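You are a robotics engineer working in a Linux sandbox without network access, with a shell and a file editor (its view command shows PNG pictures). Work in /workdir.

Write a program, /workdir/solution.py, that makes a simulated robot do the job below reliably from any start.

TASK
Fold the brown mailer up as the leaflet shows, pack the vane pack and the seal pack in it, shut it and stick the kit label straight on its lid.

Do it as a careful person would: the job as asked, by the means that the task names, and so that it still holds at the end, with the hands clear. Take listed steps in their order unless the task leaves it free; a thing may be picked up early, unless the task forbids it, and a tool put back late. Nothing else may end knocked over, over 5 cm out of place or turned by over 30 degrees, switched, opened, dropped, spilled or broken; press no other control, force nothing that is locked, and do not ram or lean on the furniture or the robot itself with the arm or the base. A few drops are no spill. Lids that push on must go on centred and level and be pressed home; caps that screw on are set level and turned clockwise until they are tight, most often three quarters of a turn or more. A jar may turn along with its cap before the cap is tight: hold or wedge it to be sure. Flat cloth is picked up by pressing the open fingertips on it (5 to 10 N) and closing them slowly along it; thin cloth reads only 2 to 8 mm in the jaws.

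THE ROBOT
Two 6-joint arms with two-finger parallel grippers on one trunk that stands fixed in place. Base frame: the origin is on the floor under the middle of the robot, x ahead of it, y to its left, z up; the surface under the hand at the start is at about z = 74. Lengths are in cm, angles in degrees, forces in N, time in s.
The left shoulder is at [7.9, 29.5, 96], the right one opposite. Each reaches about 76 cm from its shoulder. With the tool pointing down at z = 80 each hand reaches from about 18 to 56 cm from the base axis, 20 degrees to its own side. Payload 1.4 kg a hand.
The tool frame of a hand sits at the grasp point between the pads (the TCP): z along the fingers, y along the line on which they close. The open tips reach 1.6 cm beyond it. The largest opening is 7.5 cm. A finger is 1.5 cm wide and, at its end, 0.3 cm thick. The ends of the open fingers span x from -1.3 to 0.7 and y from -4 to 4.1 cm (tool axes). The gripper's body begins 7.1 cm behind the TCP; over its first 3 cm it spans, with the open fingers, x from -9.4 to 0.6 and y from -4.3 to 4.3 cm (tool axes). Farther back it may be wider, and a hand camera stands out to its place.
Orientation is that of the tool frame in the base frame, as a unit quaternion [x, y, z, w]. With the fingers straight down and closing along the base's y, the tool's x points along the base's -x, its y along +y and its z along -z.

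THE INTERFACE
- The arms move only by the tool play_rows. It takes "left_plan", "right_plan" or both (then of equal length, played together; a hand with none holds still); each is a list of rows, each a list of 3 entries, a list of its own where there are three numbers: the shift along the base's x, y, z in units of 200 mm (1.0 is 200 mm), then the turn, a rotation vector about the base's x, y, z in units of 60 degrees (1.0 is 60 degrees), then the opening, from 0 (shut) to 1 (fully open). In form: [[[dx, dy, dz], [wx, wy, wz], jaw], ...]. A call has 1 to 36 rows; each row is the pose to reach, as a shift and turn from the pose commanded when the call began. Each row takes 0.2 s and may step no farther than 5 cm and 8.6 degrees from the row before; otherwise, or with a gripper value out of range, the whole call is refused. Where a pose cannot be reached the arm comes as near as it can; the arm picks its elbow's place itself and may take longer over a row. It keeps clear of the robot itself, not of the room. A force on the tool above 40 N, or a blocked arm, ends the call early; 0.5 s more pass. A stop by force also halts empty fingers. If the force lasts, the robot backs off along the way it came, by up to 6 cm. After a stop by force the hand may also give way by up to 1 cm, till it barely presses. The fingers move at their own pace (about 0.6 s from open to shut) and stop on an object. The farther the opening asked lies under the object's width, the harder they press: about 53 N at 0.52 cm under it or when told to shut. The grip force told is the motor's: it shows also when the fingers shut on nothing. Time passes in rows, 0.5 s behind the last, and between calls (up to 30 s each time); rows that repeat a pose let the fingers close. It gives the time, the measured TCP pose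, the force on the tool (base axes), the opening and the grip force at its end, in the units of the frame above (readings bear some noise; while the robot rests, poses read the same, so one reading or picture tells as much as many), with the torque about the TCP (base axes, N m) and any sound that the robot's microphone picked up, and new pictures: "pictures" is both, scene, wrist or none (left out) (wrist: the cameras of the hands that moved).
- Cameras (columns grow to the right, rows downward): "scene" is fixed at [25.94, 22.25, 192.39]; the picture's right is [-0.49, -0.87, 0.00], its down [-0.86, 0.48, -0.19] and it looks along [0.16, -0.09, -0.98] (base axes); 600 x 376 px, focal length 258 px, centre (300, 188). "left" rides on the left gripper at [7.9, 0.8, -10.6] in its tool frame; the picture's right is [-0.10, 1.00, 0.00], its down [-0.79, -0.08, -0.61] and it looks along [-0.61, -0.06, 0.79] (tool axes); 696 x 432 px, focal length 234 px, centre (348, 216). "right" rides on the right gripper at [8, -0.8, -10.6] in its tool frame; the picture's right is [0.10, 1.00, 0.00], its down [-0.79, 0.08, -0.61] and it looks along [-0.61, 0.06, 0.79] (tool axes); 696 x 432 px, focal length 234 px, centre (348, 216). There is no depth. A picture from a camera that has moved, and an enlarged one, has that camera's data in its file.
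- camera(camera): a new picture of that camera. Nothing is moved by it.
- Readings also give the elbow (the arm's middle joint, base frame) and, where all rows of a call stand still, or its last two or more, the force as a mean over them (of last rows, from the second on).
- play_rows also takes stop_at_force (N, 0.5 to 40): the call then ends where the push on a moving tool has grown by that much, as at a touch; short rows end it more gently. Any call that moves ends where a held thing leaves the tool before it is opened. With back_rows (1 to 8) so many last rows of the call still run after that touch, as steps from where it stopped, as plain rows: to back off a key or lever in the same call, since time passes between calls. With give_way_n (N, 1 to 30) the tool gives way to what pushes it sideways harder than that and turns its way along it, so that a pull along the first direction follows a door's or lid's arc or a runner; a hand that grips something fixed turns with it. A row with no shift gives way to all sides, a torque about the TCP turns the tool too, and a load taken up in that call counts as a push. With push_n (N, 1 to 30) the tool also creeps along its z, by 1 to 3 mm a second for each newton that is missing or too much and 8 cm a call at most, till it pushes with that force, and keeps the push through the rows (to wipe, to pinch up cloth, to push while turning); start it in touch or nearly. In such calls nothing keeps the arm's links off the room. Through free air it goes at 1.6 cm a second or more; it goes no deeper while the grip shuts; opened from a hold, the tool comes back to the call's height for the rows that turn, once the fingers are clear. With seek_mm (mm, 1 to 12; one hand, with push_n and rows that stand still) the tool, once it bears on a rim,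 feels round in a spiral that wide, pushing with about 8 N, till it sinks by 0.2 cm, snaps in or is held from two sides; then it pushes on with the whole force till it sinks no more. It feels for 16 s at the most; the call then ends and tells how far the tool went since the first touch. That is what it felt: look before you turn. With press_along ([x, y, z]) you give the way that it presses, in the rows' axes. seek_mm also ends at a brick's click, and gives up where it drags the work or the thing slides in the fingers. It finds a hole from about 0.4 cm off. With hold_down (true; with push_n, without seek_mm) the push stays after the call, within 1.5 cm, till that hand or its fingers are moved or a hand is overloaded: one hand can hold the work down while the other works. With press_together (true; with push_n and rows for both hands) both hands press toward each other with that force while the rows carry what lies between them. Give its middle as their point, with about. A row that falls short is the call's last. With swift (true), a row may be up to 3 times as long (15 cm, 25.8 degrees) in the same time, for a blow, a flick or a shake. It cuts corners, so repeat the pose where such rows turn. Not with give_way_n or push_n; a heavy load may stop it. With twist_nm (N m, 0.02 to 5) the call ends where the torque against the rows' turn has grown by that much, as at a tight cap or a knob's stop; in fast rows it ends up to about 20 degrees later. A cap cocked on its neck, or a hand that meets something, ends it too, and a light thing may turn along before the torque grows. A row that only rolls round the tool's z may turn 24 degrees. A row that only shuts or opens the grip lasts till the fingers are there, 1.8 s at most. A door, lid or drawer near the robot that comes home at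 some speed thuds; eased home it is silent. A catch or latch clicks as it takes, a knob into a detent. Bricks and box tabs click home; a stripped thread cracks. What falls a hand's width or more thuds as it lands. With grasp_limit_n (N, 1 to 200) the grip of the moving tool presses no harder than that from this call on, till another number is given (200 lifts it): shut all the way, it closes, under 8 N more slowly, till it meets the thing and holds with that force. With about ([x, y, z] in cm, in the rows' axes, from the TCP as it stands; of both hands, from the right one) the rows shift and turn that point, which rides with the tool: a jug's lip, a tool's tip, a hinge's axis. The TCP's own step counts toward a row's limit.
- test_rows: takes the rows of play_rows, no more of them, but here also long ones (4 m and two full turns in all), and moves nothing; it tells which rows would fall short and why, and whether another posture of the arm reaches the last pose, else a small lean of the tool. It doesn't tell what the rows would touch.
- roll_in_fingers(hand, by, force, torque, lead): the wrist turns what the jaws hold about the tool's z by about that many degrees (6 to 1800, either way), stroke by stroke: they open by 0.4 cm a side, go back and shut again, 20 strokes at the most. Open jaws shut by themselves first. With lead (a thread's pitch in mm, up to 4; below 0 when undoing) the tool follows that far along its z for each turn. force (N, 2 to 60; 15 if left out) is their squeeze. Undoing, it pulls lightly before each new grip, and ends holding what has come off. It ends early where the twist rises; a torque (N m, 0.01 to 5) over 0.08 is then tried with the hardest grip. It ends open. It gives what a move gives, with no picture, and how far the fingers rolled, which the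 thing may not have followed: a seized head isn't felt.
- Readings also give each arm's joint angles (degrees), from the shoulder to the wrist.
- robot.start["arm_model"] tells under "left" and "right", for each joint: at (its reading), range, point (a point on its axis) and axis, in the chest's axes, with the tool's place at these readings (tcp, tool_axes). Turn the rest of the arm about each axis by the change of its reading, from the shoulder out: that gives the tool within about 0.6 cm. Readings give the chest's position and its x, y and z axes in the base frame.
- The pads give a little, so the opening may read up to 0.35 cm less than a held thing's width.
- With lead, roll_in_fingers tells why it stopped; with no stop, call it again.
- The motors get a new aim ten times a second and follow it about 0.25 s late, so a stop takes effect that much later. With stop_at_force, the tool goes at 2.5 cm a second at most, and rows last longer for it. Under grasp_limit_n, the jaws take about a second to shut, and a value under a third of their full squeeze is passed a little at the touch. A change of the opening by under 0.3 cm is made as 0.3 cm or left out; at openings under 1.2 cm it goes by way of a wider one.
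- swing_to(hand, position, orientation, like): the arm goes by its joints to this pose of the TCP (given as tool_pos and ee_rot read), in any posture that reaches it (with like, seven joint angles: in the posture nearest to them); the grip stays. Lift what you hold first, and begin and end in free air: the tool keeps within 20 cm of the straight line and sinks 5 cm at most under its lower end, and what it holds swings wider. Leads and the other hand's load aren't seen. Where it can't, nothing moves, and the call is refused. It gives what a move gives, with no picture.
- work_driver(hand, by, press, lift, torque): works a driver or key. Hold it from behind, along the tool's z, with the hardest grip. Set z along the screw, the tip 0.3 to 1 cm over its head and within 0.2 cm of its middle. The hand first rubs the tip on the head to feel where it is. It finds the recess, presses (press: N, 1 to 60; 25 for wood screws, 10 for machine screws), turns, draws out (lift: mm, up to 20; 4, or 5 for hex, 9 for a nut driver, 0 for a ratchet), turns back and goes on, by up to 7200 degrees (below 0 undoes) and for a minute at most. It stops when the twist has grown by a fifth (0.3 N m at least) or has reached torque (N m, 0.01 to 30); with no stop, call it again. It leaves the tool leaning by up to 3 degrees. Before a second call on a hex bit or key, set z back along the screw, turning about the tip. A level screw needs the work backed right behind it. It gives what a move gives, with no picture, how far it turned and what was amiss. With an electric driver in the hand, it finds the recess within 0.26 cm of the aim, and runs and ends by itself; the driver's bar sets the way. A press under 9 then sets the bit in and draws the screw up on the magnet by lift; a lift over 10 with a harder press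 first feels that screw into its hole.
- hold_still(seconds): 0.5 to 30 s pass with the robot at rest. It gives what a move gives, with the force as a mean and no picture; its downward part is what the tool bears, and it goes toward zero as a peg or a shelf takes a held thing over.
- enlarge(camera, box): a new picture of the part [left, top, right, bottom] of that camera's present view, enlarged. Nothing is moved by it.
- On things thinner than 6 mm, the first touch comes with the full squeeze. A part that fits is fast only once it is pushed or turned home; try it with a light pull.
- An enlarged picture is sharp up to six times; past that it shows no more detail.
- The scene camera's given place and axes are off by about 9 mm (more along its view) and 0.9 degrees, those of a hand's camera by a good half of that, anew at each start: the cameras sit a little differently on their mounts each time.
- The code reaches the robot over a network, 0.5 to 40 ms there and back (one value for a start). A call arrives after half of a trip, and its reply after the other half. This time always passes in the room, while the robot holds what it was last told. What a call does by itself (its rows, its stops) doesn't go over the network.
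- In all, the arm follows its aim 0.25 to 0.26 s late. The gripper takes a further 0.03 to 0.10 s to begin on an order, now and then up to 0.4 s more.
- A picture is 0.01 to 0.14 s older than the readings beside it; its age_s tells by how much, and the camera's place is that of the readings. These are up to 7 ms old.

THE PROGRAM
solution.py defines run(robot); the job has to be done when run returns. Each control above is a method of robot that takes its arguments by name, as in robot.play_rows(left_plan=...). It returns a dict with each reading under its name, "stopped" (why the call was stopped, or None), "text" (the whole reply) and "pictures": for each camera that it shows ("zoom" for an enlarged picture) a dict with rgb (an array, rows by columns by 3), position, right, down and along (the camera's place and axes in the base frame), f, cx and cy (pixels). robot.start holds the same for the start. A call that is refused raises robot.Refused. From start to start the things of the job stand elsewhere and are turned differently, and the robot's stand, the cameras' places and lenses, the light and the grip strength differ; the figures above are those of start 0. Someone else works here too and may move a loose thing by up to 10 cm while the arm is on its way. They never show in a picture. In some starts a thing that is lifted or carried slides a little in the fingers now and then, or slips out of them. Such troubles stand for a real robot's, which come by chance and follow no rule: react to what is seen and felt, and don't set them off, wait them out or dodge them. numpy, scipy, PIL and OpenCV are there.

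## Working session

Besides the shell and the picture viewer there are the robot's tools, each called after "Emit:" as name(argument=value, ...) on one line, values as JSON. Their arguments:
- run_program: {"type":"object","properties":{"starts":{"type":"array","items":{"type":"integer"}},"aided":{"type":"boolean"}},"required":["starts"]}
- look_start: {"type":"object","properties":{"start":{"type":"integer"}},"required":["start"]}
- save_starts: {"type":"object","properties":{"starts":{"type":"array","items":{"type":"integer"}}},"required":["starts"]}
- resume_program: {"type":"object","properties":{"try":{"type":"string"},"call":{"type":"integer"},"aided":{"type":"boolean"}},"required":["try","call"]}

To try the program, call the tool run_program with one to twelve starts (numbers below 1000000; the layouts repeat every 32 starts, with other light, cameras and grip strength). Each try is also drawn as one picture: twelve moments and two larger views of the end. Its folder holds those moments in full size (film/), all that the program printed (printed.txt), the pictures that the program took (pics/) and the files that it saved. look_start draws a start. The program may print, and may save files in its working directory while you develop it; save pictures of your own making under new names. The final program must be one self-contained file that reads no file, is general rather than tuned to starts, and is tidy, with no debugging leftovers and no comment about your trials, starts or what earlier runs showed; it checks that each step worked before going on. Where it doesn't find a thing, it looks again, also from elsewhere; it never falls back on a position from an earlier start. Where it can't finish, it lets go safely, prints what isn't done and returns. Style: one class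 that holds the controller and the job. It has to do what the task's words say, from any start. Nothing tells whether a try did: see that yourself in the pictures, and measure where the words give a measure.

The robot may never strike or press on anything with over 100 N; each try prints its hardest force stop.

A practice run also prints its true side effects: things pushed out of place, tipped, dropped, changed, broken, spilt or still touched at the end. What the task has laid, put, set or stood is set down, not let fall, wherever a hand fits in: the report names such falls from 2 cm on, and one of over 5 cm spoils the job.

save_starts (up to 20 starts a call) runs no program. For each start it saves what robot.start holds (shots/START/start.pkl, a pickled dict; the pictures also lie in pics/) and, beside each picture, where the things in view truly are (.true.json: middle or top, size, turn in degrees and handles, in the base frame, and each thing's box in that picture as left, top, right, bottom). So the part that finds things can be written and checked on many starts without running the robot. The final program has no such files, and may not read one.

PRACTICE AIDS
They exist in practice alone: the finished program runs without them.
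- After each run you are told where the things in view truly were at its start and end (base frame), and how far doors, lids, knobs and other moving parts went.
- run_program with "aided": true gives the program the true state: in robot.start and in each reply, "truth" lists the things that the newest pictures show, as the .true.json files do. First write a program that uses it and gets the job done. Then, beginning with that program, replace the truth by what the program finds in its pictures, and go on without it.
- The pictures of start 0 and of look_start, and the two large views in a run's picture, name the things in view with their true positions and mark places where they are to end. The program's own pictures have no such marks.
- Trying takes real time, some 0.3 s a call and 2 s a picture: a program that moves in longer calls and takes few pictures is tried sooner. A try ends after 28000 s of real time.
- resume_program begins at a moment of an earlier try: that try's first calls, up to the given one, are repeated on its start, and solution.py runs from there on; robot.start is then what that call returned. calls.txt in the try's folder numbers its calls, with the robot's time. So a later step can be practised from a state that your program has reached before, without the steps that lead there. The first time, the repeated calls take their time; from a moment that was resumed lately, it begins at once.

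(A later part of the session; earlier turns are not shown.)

```bash
cd /workdir && cat src/g_fold.py
```

```text
    # ------------------------------------------------------------------ folding

    @staticmethod
    def spring(angle, length):
        """The moment (N cm) with which a crease of some length resists being folded to an angle."""
        return 0.046 * length * min(angle, 0.48 * angle + 5)

    def plane(self, outward, along, camera, aside=0.0):
        """A maker of poses in the upright plane that leads from the box at a heading, `along` to its left.

        The flat of the fingers faces the box, the camera is to the plane's left (1) or right (-1), and
        the hand leans toward the camera by `aside`. The maker takes the place (out, up) of the point of
        the fingers that touches, how far the hand tilts outward, the force (out, up), and how far that
        point lies from the fingers' end.
        """
        origin, axes = self.box_frame()
        out = axes @ (*polar(outward), 0)
        left = np.cross(UP, out)
        upright = turn(*-camera * aside * out) @ axes @ tool_axes(outward - 90 * camera)

        def at(place, tilt, force=(0, 0), up=0.0, jaw=0.0, face=1):
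            tilted = turn(*tilt * left)
            touch = origin + along * left + place[0] * out + place[1] * UP
            tip = touch + tilted @ (face * (0.3 + 0.21 * up) * out - up * UP)
            return self.pose(tip, tilted @ upright, jaw, force[0] * out + force[1] * UP)
        return at

    def hold(self, hand, pose):
        """Press the mailer to the table."""
        self.move(step=0.7, **{hand: [self.shifted(pose, 0), pose]})

    def withdraw(self, hand, distance):
        """Draw a hand back along its fingers."""
        pose = self.goal[hand]
        self.move(step=2, **{hand: [self.shifted(pose, 0), self.shifted(pose, -distance * pose.axes[:, 2])]})

    def hinge(self, name):
        """A point of a panel's crease and the axis about which it folds, in the base frame."""
        panel = PANELS[name]
        point, axes = self.on_panel(panel.parent, (*panel.crease, CARD / 2))
        return point, axes @ (panel.outward[1], -panel.outward[0], 0)

    def bear(self, hand, name, bent, angle, seconds):
        """Hold a panel at an angle until its crease has taken a set; `bent` gives the hand's pose for an angle."""
        if self.rehearsal is not None:
            return
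        point, axis = self.hinge(name)
        aim = angle
        for pause in (0.5, 0.1 * seconds, 0.2 * seconds, 0.3 * seconds)[:2 + int(seconds) // 10]:
            self.wait(max(pause, 0.5))
            got, wanted = (np.cross(axis, tip - point) for tip in (self.fingertip(hand), self.tip_of(bent(angle))))
            aim = np.clip(aim + heading((got @ wanted, np.cross(got, wanted) @ axis)), angle - 30, angle + 25)
            self.push(hand, [bent(aim)], 0.5)
            self.note(f'bear {aim:.0f}', hand)
        self.wait(max(0.4 * seconds, 0.5))

    @staticmethod
    def chain_end(crease, widths, angles):
        """Where (out, up) a row of panels ends when each is bent by an angle against the one before."""
        return (crease, 0) + sum(polar(angle, width) for angle, width in zip(np.cumsum(angles), widths))

    def lag(self, hand):
        """How far a fingertip is from where it should be: it runs ahead when nothing bears its force."""
        return 0 if self.rehearsal is not None else np.linalg.norm(self.fingertip(hand) - self.tip_of(self.goal[hand]))

    def pry(self, hand, name, along, held):
        """Raise the free edge of the front wall or the flap by friction, so far that it stays off the table.

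        The other hand holds the card down `held` cm behind that edge. The push grows slowly, since a
        fingertip that jerks over the table hops on to the card.
        """
        way, other = PANELS[name].outward[1], OTHER[hand]
        crease, edge = way * PANELS[name].crease[1], max(way * y for _, y in PANELS[name].outline)
        length = 2 * max(x for x, _ in PANELS[name].outline)

        def bent(angle, press, off=0.0):
            force = polar(angle + 90, self.spring(angle, length) / (edge - crease)) if angle else (0, -2.5)
            return at((crease + off, 0.2) + polar(angle, edge - crease), -5 - 0.15 * angle, force - polar(angle, press))

        for _ in range(5):
            at = self.plane(90 * way, along, way, 8)
            hold = self.box_pose((along, way * (edge - held), CARD), 0, (0, -43 * way), force=-18 * UP)
            self.travel(**{hand: at((edge + 1, 2), -5), other: self.shifted(hold, 2 * UP)})
            self.hold(other, hold)
            self.push(hand, [at((edge + 0.8 * max(1 - press / 4, 0), 0.2), -5, (-press, -np.interp(press, (4, 12), (2.5, 3.5))))
                             for press in (*np.arange(0, 6, 0.5), *range(6, 13))], 0.7)
            if self.lag(hand) < 2:
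                self.push(hand, [bent(angle, np.interp(angle, (20, 50), (12, 8))) for angle in range(0, 46, 5)], 0.7)
                self.wait(2)
            self.note('pried', hand, cam=hand)
            risen = self.lag(hand) < 2.5
            back = [bent(32, 7), bent(20, 3), bent(16, 0, 1.5)] if risen else [self.shifted(self.goal[hand], 3 * UP)]
            self.push(hand, back + [at((edge + 1.5, 3), -5)])
            self.withdraw(other, 3)
            if risen:
                self.model[name][0] = 24
                return
            self.look(hand)
        raise RuntimeError(f'the {name} does not rise')

    def fold_pose(self, at, crease, radius, length, angle, tilt):
        """The fingertip on the outer face of a panel that is bent to an angle."""
        return at((crease, CARD / 2) + polar(angle, radius) + polar(angle - 90, CARD / 2), tilt,
                  (polar(angle + 90) - polar(angle, 0.2)) * self.spring(angle, length) / radius)

    def raise_lid(self):
        """Pry the flap up, pinch it and draw the lid upright, taut, so that it is the back wall that bends."""
        self.pry('left', 'flap', 0, 15)
        at = self.plane(90, 0, 1, 10)
        on_bottom = self.box_pose((0, 3, CARD), 0, (0, -40), force=-18 * UP)
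        self.move(right=self.shifted(on_bottom, 2 * UP))
        self.hold('right', on_bottom)

        def drawn(angle, pull=10, jaw=0.0, beyond=0.0):
            end = self.chain_end(6.15, (6.5, 14.7 + beyond), (angle, 0.2 * angle))
            force = polar(1.15 * angle, pull) + polar(1.15 * angle + 90, self.spring(angle, 19) / 21 * (pull > 0))
            return at(end, min(90 - 1.2 * angle, 60), force, jaw=jaw, face=0)

        self.move(step=1.5, left=[at((33, 2.5), 60, jaw=0.45, face=0), at((31, 2.1), 60, jaw=0.45, face=0), at((27.4, 2), 60, jaw=0.45, face=0)])
        self.note('around', 'left')
        self.move(dwell=4, left=self.goal['left']._replace(jaw=0.0))
        self.note('pinched', 'left')
        self.move(step=1.5, left=[drawn(angle) for angle in range(10, 41, 10)])
        self.note('40', 'left', 'right')
        self.move(step=1.5, left=[drawn(angle) for angle in range(50, 71, 10)])
        self.wait(6)
        self.note('70', 'left', 'right')
        self.move(step=1.5, left=[drawn(60, 6), drawn(50, 3), drawn(40, 0)])
        self.move(dwell=2, left=drawn(40, 0, 0.6))
        self.move(left=drawn(40, 0, 0.6, 6))
        self.note('let go', 'left')

    def raise_back_wall(self):
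        """Reach in under the lid and over-fold the back wall."""
        at = self.plane(90, 0, 1, 10)
        on_bottom = self.box_pose((0, -3.5, CARD), 0, (0, -46), force=-18 * UP)
        self.move(left=[at((30, 10), 60), at((28, 3), 68)], right=[self.shifted(self.goal['right'], 2 * UP), self.shifted(on_bottom, 2 * UP)])
        self.hold('right', on_bottom)

        def bent(angle, share=1.0):
            return self.fold_pose(at, 6.15, 4.8, 19 * share, angle, np.clip(140 - angle, 25, 68))

        self.move(step=2, left=[at((16, 2), 68)])
        self.move(step=1, left=[at((11, 2), 68), bent(45, 0.5)])
        self.note('under', 'left')
        self.move(step=0.8, left=[bent(angle) for angle in range(55, 86, 10)])
        self.move(step=0.8, left=[bent(angle) for angle in range(95, 150, 9)])
        self.bear('left', 'back', bent, 148, 25)
        self.move(step=1.2, left=[bent(angle, (angle - 85) / 80) for angle in range(135, 84, -10)] + [at((12, 6), 50), at((18, 12), 30)])
        self.note('done', 'left')
        self.withdraw('right', 10)
        self.model['back'][0], self.model['flap'][0] = 88, 12

    def raise_front_wall(self):
        """Push the front wall up by its edge, then over-fold it."""
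        at, leant = self.plane(-90, -2.6, -1, 20), self.plane(-90, -1, -1, 33)
        hold = self.box_pose((4.5, 1.7, 0.6), 180, (44, -6), force=-17 * UP)
        self.travel(left=at((13.5, 2.6), 12, up=1.5), right=self.shifted(hold, 2 * UP))
        self.hold('right', hold)

        def bent(angle, share=1.0):
            return self.fold_pose(leant, 6.15, 5, 19 * share, angle, np.interp(angle, (75, 120), (22, 35)))

        self.push('left', [
            at((6.15, 0) + polar(angle, 6.5), tilt, polar(angle + 90, 0.14 * (angle - 20)) - polar(angle, press), up=1.5)
            for angle, tilt, press in ((25, 12, 2), (25, 12, 6), (33, 12, 6), (41, 12, 5), (50, 14, 4), (60, 17, 3), (70, 20, 2))]
            + [bent(angle) for angle in range(79, 150, 10)])
        self.bear('left', 'front', bent, 147, 25)
        self.push('left', [bent(angle, (angle - 85) / 80) for angle in range(135, 84, -10)] + [at((9, 6), 20), at((9, 10), 10)], 1.2)
        self.note('done', 'left', 'right')
        self.withdraw('right', 10)
        self.model['front'][0] = 87

    def push(self, hand, poses, step=0.8):
        """Lead one hand through some poses while the other, which holds the mailer down, braces against it."""
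        hold = self.goal[OTHER[hand]]
        braced = [hold._replace(force=hold.force * UP - pose.force * (0.65, 0.65, 0)) for pose in poses]
        self.move(step, **{hand: poses, OTHER[hand]: braced})

    def fold_ear(self, hand, end):
        """Swing an ear in and almost against its wall, so that it stays across the bottom."""
        name = f'{hand} {"back" if end > 0 else "front"} ear'

        def bent(angle, share=0.8, **place):
            return self.ear_pose(hand, end, angle, share, **place)

        self.push(hand, [bent(-30, 0, radius=7, height=3), bent(-36, 0)] + [bent(angle) for angle in range(-15, 166, 15)], 1.1)
        self.bear(hand, name, bent, 166, 5)
        self.push(hand, [bent(angle, (angle - 90) / 100) for angle in range(150, 89, -15)] + [bent(65, 0)], 1.5)
        self.note('ear', hand)
        self.model[name][0] = 93

    def grip_front(self, hand, other):
        """Pinch the front wall at a hand's own end and press it down, while the other hand goes to a pose."""
        side = -SIDE[hand]
        grip = self.box_pose((6 * side, -6.15, 4.3), 90 + 90 * side, (35 * side, 0), 0.6)
        self.travel(**{hand: self.shifted(grip, -4.5 * grip.axes[:, 2]), OTHER[hand]: other})
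        self.move(step=1.5, **{hand: grip})
        self.move(dwell=3, **{hand: grip._replace(jaw=0.0)})
        self.move(step=0.5, **{hand: grip._replace(jaw=0.0, force=-14 * UP)})

    def release_front(self, hand):
        self.move(step=0.5, **{hand: self.shifted(self.goal[hand], 0)})
        self.move(dwell=2, **{hand: self.goal[hand]._replace(jaw=0.6)})
        self.withdraw(hand, 5)

    def ear_pose(self, hand, end, angle, share=0.0, radius=4.3, height=1.4):
        """The fingertip low on the outer face of the front (-1) or back (1) ear on a hand's side."""
        side, (angles, rolls, outward, backward) = -SIDE[hand], EAR_POSES[end]
        along, normal = (np.r_[polar(way), 0] * (side, -end, 1) for way in (angle, angle - 90))
        tip = (9.5 * side, 6.15 * end, height) + radius * along + (0.5 + 0.3 * abs(normal[0])) * normal
        return self.box_pose(tip, 90 + side * np.interp(angle, angles, rolls),
                             (side * np.interp(angle, angles, outward), np.interp(angle, angles, backward)),
                             force=-normal * share * self.spring(angle + 15, 6) / radius)

    def square_back_wall(self, hand):
        """Nudge the back wall upright: short of its set, a creased panel stays wherever it is put."""
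        self.push(hand, [self.box_pose((-SIDE[hand] * x, y, 3.5), 90, (-SIDE[hand] * 62, -3))
                         for x, y in ((12.5, 4), (12.5, 10), (8.7, 10), (8.7, 8), (8.7, 6.6), (8.7, 6.6), (8.7, 8.5), (13, 8.5))], 1.3)
        self.model['back'][0] = 88

    def curl_side(self, hand):
        """Raise the free edge of a side flap by friction and curl it up, so that it stays off the table."""
        at = self.plane(90 + 90 * SIDE[hand], 0, SIDE[hand], 12)

        def curled(angle):
            outer = 0.3 * angle
            end = self.chain_end(9.8, (6.86, 6.64), (outer, angle - outer))
            return at(end + (0, 0.2), np.interp(angle, (35, 100), (-5, 20)),
                      polar(angle + 90, 0.015 * angle) - polar(angle, np.interp(angle, (40, 90), (6.5, 1.5))),
                      np.interp(angle, (45, 90), (0, 1.5)))

        self.push(hand, [at((20, 5), 40), at((24.5, 3), -5)], 3)
        self.push(hand, [at((23.3 + 0.8 * max(1 - press / 3, 0), 0.2), -5, (-press, -2.5)) for press in np.arange(0, 6, 0.5)]
                  + [curled(angle) for angle in range(5, 50, 7)], 0.7)
        self.note('47', hand, cam=hand)
        self.push(hand, [curled(angle) for angle in range(55, 106, 10)], 1)
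        self.wait(1.5)
        self.note('105', hand, cam=hand)
        self.push(hand, [at((20, 9), 30), at((25, 6), 45), at((23, 1.5), 55)], 2)
        self.note('curled', hand, cam=hand)

    def roll_side(self, hand):
        """Get under a curled side flap, raise it, roll it over the ears between the jaws and pinch its tabs home."""
        at = self.plane(90 + 90 * SIDE[hand], 0, SIDE[hand], 25)

        def raised(angle):
            return self.fold_pose(at, 9.8, 5, 12.5, angle, 55)

        def astride(outer, inner, force):
            across = np.subtract(outer, inner)
            return at(np.add(outer, inner) / 2, -heading(across), force, jaw=np.linalg.norm(across) / JAW_SPAN, face=0)

        def rolled(bend):
            inner = self.chain_end(9.8, (6.67, 0.68, 4.4), (90, bend / 2, bend / 2)) + polar(bend, 0.3)
            return astride((9.95, min(5.2, inner[1])), inner, (-4, -3 * np.sin(np.radians(bend))))

        self.push(hand, [at((19, 1.2), 55), at((15.2, 1.1), 55)] + [raised(angle) for angle in range(22, 93, 10)], 1)
        self.note('raised', hand, cam=hand)
        self.push(hand, [astride((11.2, 5.3), (10, 7.5), (-3.5, 0)), astride((11, 5.4), (9, 9.5), (-3, 0)), rolled(40)], 0.7)
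        self.note('opened', hand, cam=hand)
        self.push(hand, [rolled(bend) for bend in range(50, 101, 10)], 0.8)
        self.note('100', hand, cam=hand)
        self.push(hand, [rolled(bend) for bend in range(110, 161, 10)], 0.8)
        self.note('160', hand, cam=hand)
        shut = at((9.46, 2.3), 0, (-3, -2), face=0)
        self.push(hand, [shut._replace(jaw=0.25)] + [shut] * 5)
        self.note('pinched', hand, cam=hand)
        self.push(hand, [self.shifted(shut, 0)._replace(jaw=0.5)] * 3 + [self.shifted(shut, -7 * shut.axes[:, 2])._replace(jaw=0.5)], 1.5)
        self.note('rolled', hand, cam=hand)
        for panel in ('outer', 'top', 'inner'):
            self.model[f'{hand} {panel}'][0] = 90

    def fold_side(self, hand):
        """Turn in both ears on a hand's side and roll the side wall over them."""
        self.grip_front(OTHER[hand], self.ear_pose(hand, -1, -30, radius=7, height=3)._replace(jaw=0.0))
        self.fold_ear(hand, -1)
        self.push(hand, [self.box_pose((-17.5 * SIDE[hand], y, 3), 90, (-52 * SIDE[hand], -10)) for y in (0, 9)], 3)
        self.fold_ear(hand, 1)
        self.square_back_wall(hand)
        self.curl_side(hand)
        self.roll_side(hand)
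        self.release_front(OTHER[hand])
```

```bash
cd /workdir && cat src/c_vision.py src/d_things.py
```

```text
    # ------------------------------------------------------------------ cameras

    def picture(self, camera, around=None, width=60.0):
        """A new picture; with `around`, an enlarged one that spans `width` cm about that point."""
        if camera in HANDS:
            self.wait(0.5)
        picture = self.prepared(camera, self.robot.camera(camera=camera)['pictures'][camera])
        if around is None:
            return picture
        size = np.array(picture['rgb'].shape[1::-1])
        (middle,), (depth,) = self.project(picture, [around])
        half = size / 2 * np.clip(picture['f'] * width / depth / size[1], 1 / 6, 1)
        middle = np.clip(middle, half, size - half)
        reply = self.robot.enlarge(camera=camera, box=[int(round(v)) for v in (*middle - half, *middle + half)])
        return self.prepared(camera, reply['pictures']['zoom'])

    def prepared(self, camera, picture):
        """The picture with what the fits need: its source, the hand's reading, and how brown it is."""
        colour = cv2.GaussianBlur(picture['rgb'].astype(np.float32), (0, 0), 0.8)
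        return dict(picture, camera=camera, colour=colour, light=colour.mean(2),
                    brown=colour[..., 0] - self.table_tint * colour[..., 2],
                    hand=self.read_pose(camera) if camera in HANDS else None)

    def camera_pose(self, picture):
        """The corrected place and axes (right, down, along) of the camera that took a picture."""
        place = np.array(picture['position'], float)
        axes = np.column_stack([picture['right'], picture['down'], picture['along']])
        error = self.model[picture['camera']][-6:]
        if picture['hand']:
            read_point, read_axes = picture['hand']
            point, true_axes = self.true_pose(picture['camera'], read_point, read_axes)
            place, axes = point + true_axes @ read_axes.T @ (place - read_point), true_axes @ read_axes.T @ axes
        return place + axes @ error[:3], axes @ turn(*error[3:])

    def project(self, picture, points, camera=None):
        """The pixels and depths of points."""
        place, axes = camera or self.camera_pose(picture)
        local = (np.asarray(points, float) - place) @ axes
        depth = local[..., 2]
        return local[..., :2] / np.maximum(depth, 0.5)[..., None] * picture['f'] + (picture['cx'], picture['cy']), depth

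    @staticmethod
    def sample(image, pixels):
        return map_coordinates(image, [pixels[..., 1] - 0.5, pixels[..., 0] - 0.5], order=1, mode='nearest')

    def top_view(self, picture, corner, size, scale, height=0.0):
        """The picture laid on a level plane: rows run along x and columns along y, `scale` to the cm."""
        x, y = np.meshgrid(*(corner[i] + np.arange(int(size[i] * scale)) / scale for i in (0, 1)), indexing='ij')
        pixels, depth = self.project(picture, np.stack([x, y, np.full_like(x, TABLE + height)], -1))
        pixels = np.where(depth[..., None] > 1, pixels - 0.5, -9).astype(np.float32)
        return cv2.remap(picture['colour'], pixels[..., 0], pixels[..., 1], cv2.INTER_LINEAR)

    # ------------------------------------------------------------------ the model of the mailer

    @staticmethod
    def edge_samples():
        """Points along the edges of all panels, with the edges' directions and the panels' numbers."""
        points, directions, owners = [], [], []
        for number, panel in enumerate(PANELS.values()):
            corners = np.array([(x, y, 0.0) for x, y in panel.outline])
            for start, end in zip(corners, np.roll(corners, -1, 0)):
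                length = np.linalg.norm(end - start)
                for along in np.arange(0.4, length - 0.3, 0.6):
                    points.append(start + (end - start) * along / length)
                    directions.append((end - start) / length)
                    owners.append(number)
        return np.array(points), np.array(directions), np.array(owners)

    @staticmethod
    def surface_samples():
        """Points all over the panels, with the panels' numbers."""
        grid = np.stack(np.meshgrid(np.arange(-23.2, 23.3, 1.16), np.arange(-12.4, 30.4, 1.18)), -1).reshape(-1, 2)
        samples = [(x, y, CARD / 2, number) for number, panel in enumerate(PANELS.values()) for x, y in grid
                   if cv2.pointPolygonTest(np.float32(panel.outline), (x, y), False) >= 0]
        return np.array(samples)[:, :3], np.array(samples)[:, 3].astype(int)

    def panel_frames(self):
        """For each panel the rotation and the shift that take it from the flat blank to its place."""
        frames = {}
        for name, panel in PANELS.items():
            if panel.parent is None:
                frames[name] = self.box_frame()[::-1]
                continue
            axes, shift = frames[panel.parent]
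            fold = turn(*self.model[name][0] * np.array([panel.outward[1], -panel.outward[0], 0]))
            crease = np.array([*panel.crease, CARD / 2])
            frames[name] = axes @ fold, shift + axes @ (crease - fold @ crease)
        return np.array([frame[0] for frame in frames.values()]), np.array([frame[1] for frame in frames.values()])

    @staticmethod
    def placed(frames, points, owners):
        return np.einsum('nij,nj->ni', frames[0][owners], points) + frames[1][owners]

    def faces(self):
        """The corners of both faces of each panel, in the base frame."""
        return [np.array([(x, y, z) for x, y in panel.outline]) @ axes.T + shift
                for panel, axes, shift in zip(PANELS.values(), *self.panel_frames()) for z in (0, CARD)]

    def silhouette(self, picture):
        """The part of a picture that the model covers."""
        camera = self.camera_pose(picture)
        mask = np.zeros(picture['light'].shape, np.uint8)
        for corners in self.faces():
            rim = np.concatenate([np.linspace(a, b, 8) for a, b in zip(corners, np.roll(corners, -1, 0))])
            pixels, depth = self.project(picture, rim, camera)
            if (depth > 1).sum() > 2:
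                cv2.fillPoly(mask, [np.round((pixels[depth > 1] - 0.5) * 8).astype(np.int32)], 1, shift=3)
        return mask

    def outline_matches(self, picture, reach, panels):
        """Points of the model's silhouette, each with the nearest edge from brown to not brown within `reach` cm."""
        points, directions, owners = self.edges
        frames, camera, mask = self.panel_frames(), self.camera_pose(picture), self.silhouette(picture)
        under, over, ahead = (self.project(picture, self.placed(frames, points + shift, owners), camera)
                              for shift in (0, CARD * UP, 0.05 * directions))
        normal = (ahead[0] - under[0])[:, ::-1] * (1, -1)
        normal /= np.linalg.norm(normal, axis=1, keepdims=True) + 1e-9
        middle, thick = (under[0] + over[0]) / 2, ((over[0] - under[0]) * normal).sum(1)
        probe = normal * (2.5 + np.abs(thick) / 2)[:, None]
        outward = self.sample(mask, middle - probe).astype(int) - self.sample(mask, middle + probe)
        size = np.array(mask.shape[::-1])
        keep = (outward != 0) & (under[1] > 2) & (middle > 4).all(1) & (middle < size - 4).all(1)
        keep &= np.isin(np.array(list(PANELS))[owners], list(panels))
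        upper = (thick * outward > 0)[keep, None]
        normal, depth = (normal * outward[:, None])[keep], under[1][keep]
        pixels = np.where(upper, over[0][keep], under[0][keep])
        scale = picture['f'] / depth
        steps = np.linspace(-1, 1, 41) * np.clip(reach * scale, 2.5, 60)[:, None]
        line = pixels[:, None] + steps[..., None] * normal[:, None]
        gap = normal[:, None] * np.maximum(1.5, steps[:, -1:] / 12)[..., None]
        inside, outside = self.sample(picture['brown'], line - gap), self.sample(picture['brown'], line + gap)
        light = self.sample(picture['light'], line + 2 * gap)
        drop = (inside - outside) * (outside < 0.6 * inside) * (light > 0.3 * np.median(picture['light']))
        best = (drop * (1 - 0.4 * np.linspace(-1, 1, 41) ** 2)).argmax(1)
        peak = drop[np.arange(len(best)), best]
        weight = np.maximum(drop - 0.6 * peak[:, None], 0) * (np.abs(np.arange(41) - best[:, None]) < 12) + 1e-9
        offset = (weight * steps).sum(1) / weight.sum(1)
        found = peak > 9
        return dict(points=(points[keep] + upper * CARD * UP)[found], owners=owners[keep][found],
                    seen=(pixels + offset[:, None] * normal)[found], normal=normal[found], scale=scale[found])

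    def fit(self, pictures, free, reaches=(1.5, 0.8, 0.4), panels=PANELS):
        """Adjust the parts of the model named in `free`, each with its spread, to the outlines in the pictures.

        Returns the number of matched outline points of each panel that end within 2 mm.
        """
        spread = np.concatenate([np.broadcast_to(value, self.model[name].shape) for name, value in free.items()])
        prior = np.concatenate([self.model[name] for name in free])
        cuts = np.cumsum([len(self.model[name]) for name in free])[:-1]

        def misses(change):
            self.model.update(zip(free, np.split(prior + change * spread, cuts)))
            frames = self.panel_frames()
            return np.concatenate([
                ((self.project(picture, self.placed(frames, match['points'], match['owners']))[0] - match['seen'])
                 * match['normal']).sum(1) / match['scale'] for picture, match in zip(pictures, matches)])

        change = np.zeros(len(prior))
        for reach in reaches:
            matches = [self.outline_matches(picture, reach, panels) for picture in pictures]
            miss = misses(change)
            slopes = np.column_stack([misses(change + nudge) - miss for nudge in 1e-3 * np.eye(len(prior))]) / 1e-3
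            step = np.zeros(len(prior))
            for tolerance in reach * np.array([0.6, 0.4, 0.3, 0.2, 0.2, 0.2]):
                weight = (1 + ((miss + slopes @ step) / tolerance) ** 2) ** -1.5 / (0.25 + 0.3 * reach) ** 2
                step = -np.linalg.solve(slopes.T @ (slopes * weight[:, None]) + np.eye(len(prior)),
                                        slopes.T @ (weight * miss) + change)
            change += step
            miss = misses(change)
        owners = np.concatenate([match['owners'] for match in matches])
        return dict(zip(PANELS, np.bincount(owners[np.abs(miss) < 0.2], minlength=len(PANELS))))

    def search_box(self, picture, yaws):
        """Put the model, folded as it is, where it covers the brown of a scene picture best; return the share."""
        corner, size = np.array([-10, -70]), (110, 140)
        view = self.top_view(picture, corner, size, 1)
        light = view.mean(2)
        brown = view[..., 0] - self.table_tint * view[..., 2] > 0.16 * light + 3
        votes = np.where(brown, 1, -1.0 * (light > 0.5 * np.median(light))).astype(np.float32)
        camera, (x, y, _) = self.camera_pose(picture)[0], self.model['box']
        results = []
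        for yaw in yaws:
            self.model['box'] = np.array([x, y, yaw])
            mask = np.zeros((73, 73), np.uint8)
            for corners in self.faces():
                shadow = camera + (corners - camera) * (camera[2] - TABLE) / (camera[2] - corners[:, 2:])
                cv2.fillPoly(mask, [np.round((shadow[:, 1::-1] - (y, x) + 36) * 8).astype(np.int32)], 1, shift=3)
            template = 2.0 * mask - cv2.dilate(mask, np.ones((5, 5), np.uint8))
            scores = cv2.matchTemplate(np.pad(votes, 36), template.astype(np.float32), cv2.TM_CCORR)
            best = np.unravel_index(scores.argmax(), scores.shape)
            results.append((scores.max() / np.abs(template).sum(), *(corner + best), yaw))
        share, *box = max(results)
        self.model['box'] = np.array(box, float)
        return share

    def find_blank(self):
        """Find the flat blank in a scene picture, and return that picture."""
        picture = self.picture('scene')
        view = self.top_view(picture, (24, -50), (44, 110), 1).reshape(-1, 3)
        view = view[view.mean(1) > np.median(view.mean(1))]
        self.table_tint = float(np.median(view[:, 0] / view[:, 2]))
        self.model['box'] = np.array([40.0, 0, 0])
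        if self.search_box(self.prepared('scene', picture), range(-180, 180, 4)) < 0.45:
            raise RuntimeError('the blank is not in view')
        picture = self.picture('scene', self.box_frame()[0] + self.box_frame()[1] @ (0, 7, 0), 62)
        self.fit([picture], {'box': (3, 3, 5)}, (2.5, 1.2, 0.6))
        return picture

    def calibrate(self):
        """Estimate the errors of both arms and all cameras from pictures of the blank."""
        arm = np.r_[1, 1.5, 2, 4, 2, 2, [0.7] * 3, [0.4] * 3, [0.4] * 3]
        free = {'box': 3, 'scene': np.r_[0.6, 0.6, 1.0, [0.6] * 3], 'left': arm, 'right': arm}
        pictures = [self.find_blank()]
        middle = self.box_frame()[0] + self.box_frame()[1] @ (0, 5, 0)
        x, y = np.clip(middle[:2], (34, -6), (40, 6))
        for ahead, aside, height, roll, lean in ((-6, 17, 24, -25, (0, 0)), (-3, 13, 14, -85, (0, 0)),
                                                 (0, 12, 13, 0, (0, 40)), (4, 13, 13, -20, (-30, 10)),
                                                 (-2, 13, 14, 45, (0, 0)), (0, 22, 13, -60, (10, -15))):
            self.travel(**{hand: self.pose((x + ahead, y + side * aside, TABLE + height),
                                           tool_axes(side * roll, (lean[0], side * lean[1])), 1.0)
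                           for hand, side in SIDE.items()})
            pictures += [self.picture(hand) for hand in HANDS]
            if len(pictures) == 3:
                self.fit(pictures, free, (5, 4, 3, 2, 1, 0.5))
        return self.fit(pictures, free, (2, 1.2, 0.8, 0.5, 0.3))


    # ------------------------------------------------------------------ the other things

    def find_rectangle(self, picture, around, span, size, shade):
        """The (x, y, yaw) of the rectangle whose four edges show best in a `shade` of the picture, and how well.

        `size` is its length, width and height over the table; `span` is the side of the square searched.
        """
        middle, yaws = np.array(around[:2], float), np.arange(0, 180, 5)
        for scale, side in ((2.5, span + size[0]), (10, 1.3 * size[0] + 2)):
            corner = middle - side / 2
            view = shade(self.top_view(picture, corner, (side, side), scale, size[2]))
            view = cv2.morphologyEx(view, cv2.MORPH_CLOSE, np.ones((2 * int(0.25 * scale) + 3,) * 2, np.uint8))
            view = cv2.GaussianBlur(view, (0, 0), max(0.8, 0.12 * scale))
            slopes = np.stack(np.gradient(view), -1) * scale
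            slopes /= np.hypot(np.linalg.norm(slopes, axis=2, keepdims=True), 0.25)
            half = int(0.7 * size[0] * scale)
            results = []
            for yaw in yaws:
                edges = []
                for quarter in range(4):
                    normal, along = polar(yaw + 90 * quarter), polar(yaw + 90 * quarter + 90)
                    ends = [half + scale * (normal * size[quarter % 2] / 2 + along * end * size[1 - quarter % 2])
                            for end in (-0.42, 0.42)]
                    line = np.zeros((2 * half + 1,) * 2, np.uint8)
                    cv2.line(line, *(np.round(end[::-1] * 16).astype(int) for end in ends), 255, 1, cv2.LINE_AA, 4)
                    inward = -slopes @ normal - 0.5 * np.abs(slopes @ along)
                    edges.append(cv2.filter2D(inward, -1, line / line.sum()))
                scores = (np.min(edges, 0) + np.mean(edges, 0)) / 2
                best = np.unravel_index(scores.argmax(), scores.shape)
                results.append((scores.max(), *(corner + np.array(best) / scale), yaw))
            score, x, y, yaw = max(results)
            middle, yaws = np.array([x, y]), yaw + np.arange(-5, 5.1, 0.5)
        return np.array([x, y, yaw]), score

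    @staticmethod
    def whiteness(view):
        return np.log(view[..., 0] + 20)

    @staticmethod
    def blueness(view):
        return np.clip((view[..., 2] - view[..., 0]) / 150, 0.1, None)

    def spot(self, name, picture, around, span):
        """Note where a pack or the label lies, if it shows in the picture; return whether it does."""
        shade = self.blueness if name == 'vane pack' else self.whiteness
        place, score = self.find_rectangle(picture, around, span, PACKS.get(name, LABEL), shade)
        if score < 0.5:
            return False
        if name == 'label':
            view = self.top_view(picture, place[:2] - 11, (22, 22), 1, LABEL[2]).mean(2)
            dark = np.argwhere(view < 0.4 * np.percentile(view, 90)) - 11
            if len(dark) < 30:
                return False
            place[2] = wrap(place[2] + 180 * (dark.mean(0) @ polar(place[2]) < 0))
        self.things[name] = place
        self.map_room()
        return True

    def find(self, name):
        """Find a pack or the label: from above, and if need be with a hand's camera from several places."""
        hand = 'right' if name == 'label' else 'left'
        side = SIDE[hand]
        middle = np.array([44, 31 * side, TABLE])
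        if self.spot(name, self.picture('scene', middle, 66), middle, 56):
            return
        for x, y, roll in ((27, 22, 20), (29, 46, -20), (40, 28, 0), (30, 34, 60)):
            self.travel(**{hand: self.pose((x, y * side, TABLE + 24), tool_axes(roll * side), 1.0)})
            if any(self.spot(name, picture, middle, 56)
                   for picture in (self.picture(hand), self.picture('scene', middle, 66))):
                return
        raise RuntimeError(f'the {name} is not to be seen')

    def find_backdrop(self):
        """Mark what stands along the back of the table: all that lies behind the first edge seen there."""
        picture = self.picture('scene')
        masked = dict(picture, colour=self.silhouette(picture).astype(np.float32))
        view, known = (self.top_view(source, ROOM_CORNER, ROOM_SIZE, 1) for source in (picture, masked))
        edges = np.linalg.norm(np.gradient(view, axis=0), axis=2) > 0.07 * np.median(view)
        cells = np.moveaxis(np.indices(ROOM_SIZE[:2]), 0, -1) + ROOM_CORNER[:2]
        edges &= (distance_transform_edt(known < 0.5) > 2.5) & (cells[..., 0] > 56)
        for name, place in self.things.items():
            middle = place[:2] + polar(place[2], 3.3 * (name == 'label'))
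            edges &= np.linalg.norm(cells - middle, axis=2) > (7 if name in PACKS else 13)
        edges = cv2.morphologyEx(edges.astype(np.uint8), cv2.MORPH_OPEN, np.ones((1, 3), np.uint8))
        self.backdrop = (np.cumsum(edges, 0) > 0) & (np.abs(cells[..., 1]) < 45)
        self.map_room()

    def map_room(self):
        """Work out, for each cubic centimetre over the table, how far it is from all but the mailer."""
        cells = np.moveaxis(np.indices(ROOM_SIZE), 0, -1) + (*ROOM_CORNER[:2], 0)
        x, z = cells[..., 0], cells[..., 2]
        taken = self.backdrop[..., None] | ((x <= 7) & (z <= 25)) | ((x <= 18) & (z >= 6) & (z <= 17))
        for name, place in self.things.items():
            local = (cells - (*place[:2], 0)) @ turn(z=place[2])
            blocks = [(0, PACKS[name])] if name in PACKS else [(0, LABEL), (3.3, FEEDER)]
            for ahead, size in blocks:
                taken |= (np.abs(local - (ahead, 0, 0)) <= np.array(size) * (0.5, 0.5, 1) + 0.3).all(-1)
        self.room = distance_transform_edt(~taken) - distance_transform_edt(taken)

    def room_at(self, points):
        return map_coordinates(self.room, np.moveaxis(points - ROOM_CORNER, -1, 0), order=1, mode='nearest')

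    def survey(self):
        """Find all things on the table."""
        self.park()
        self.calibrate()
        self.park()
        for name in (*PACKS, 'label'):
            self.find(name)
        self.find_backdrop()
```

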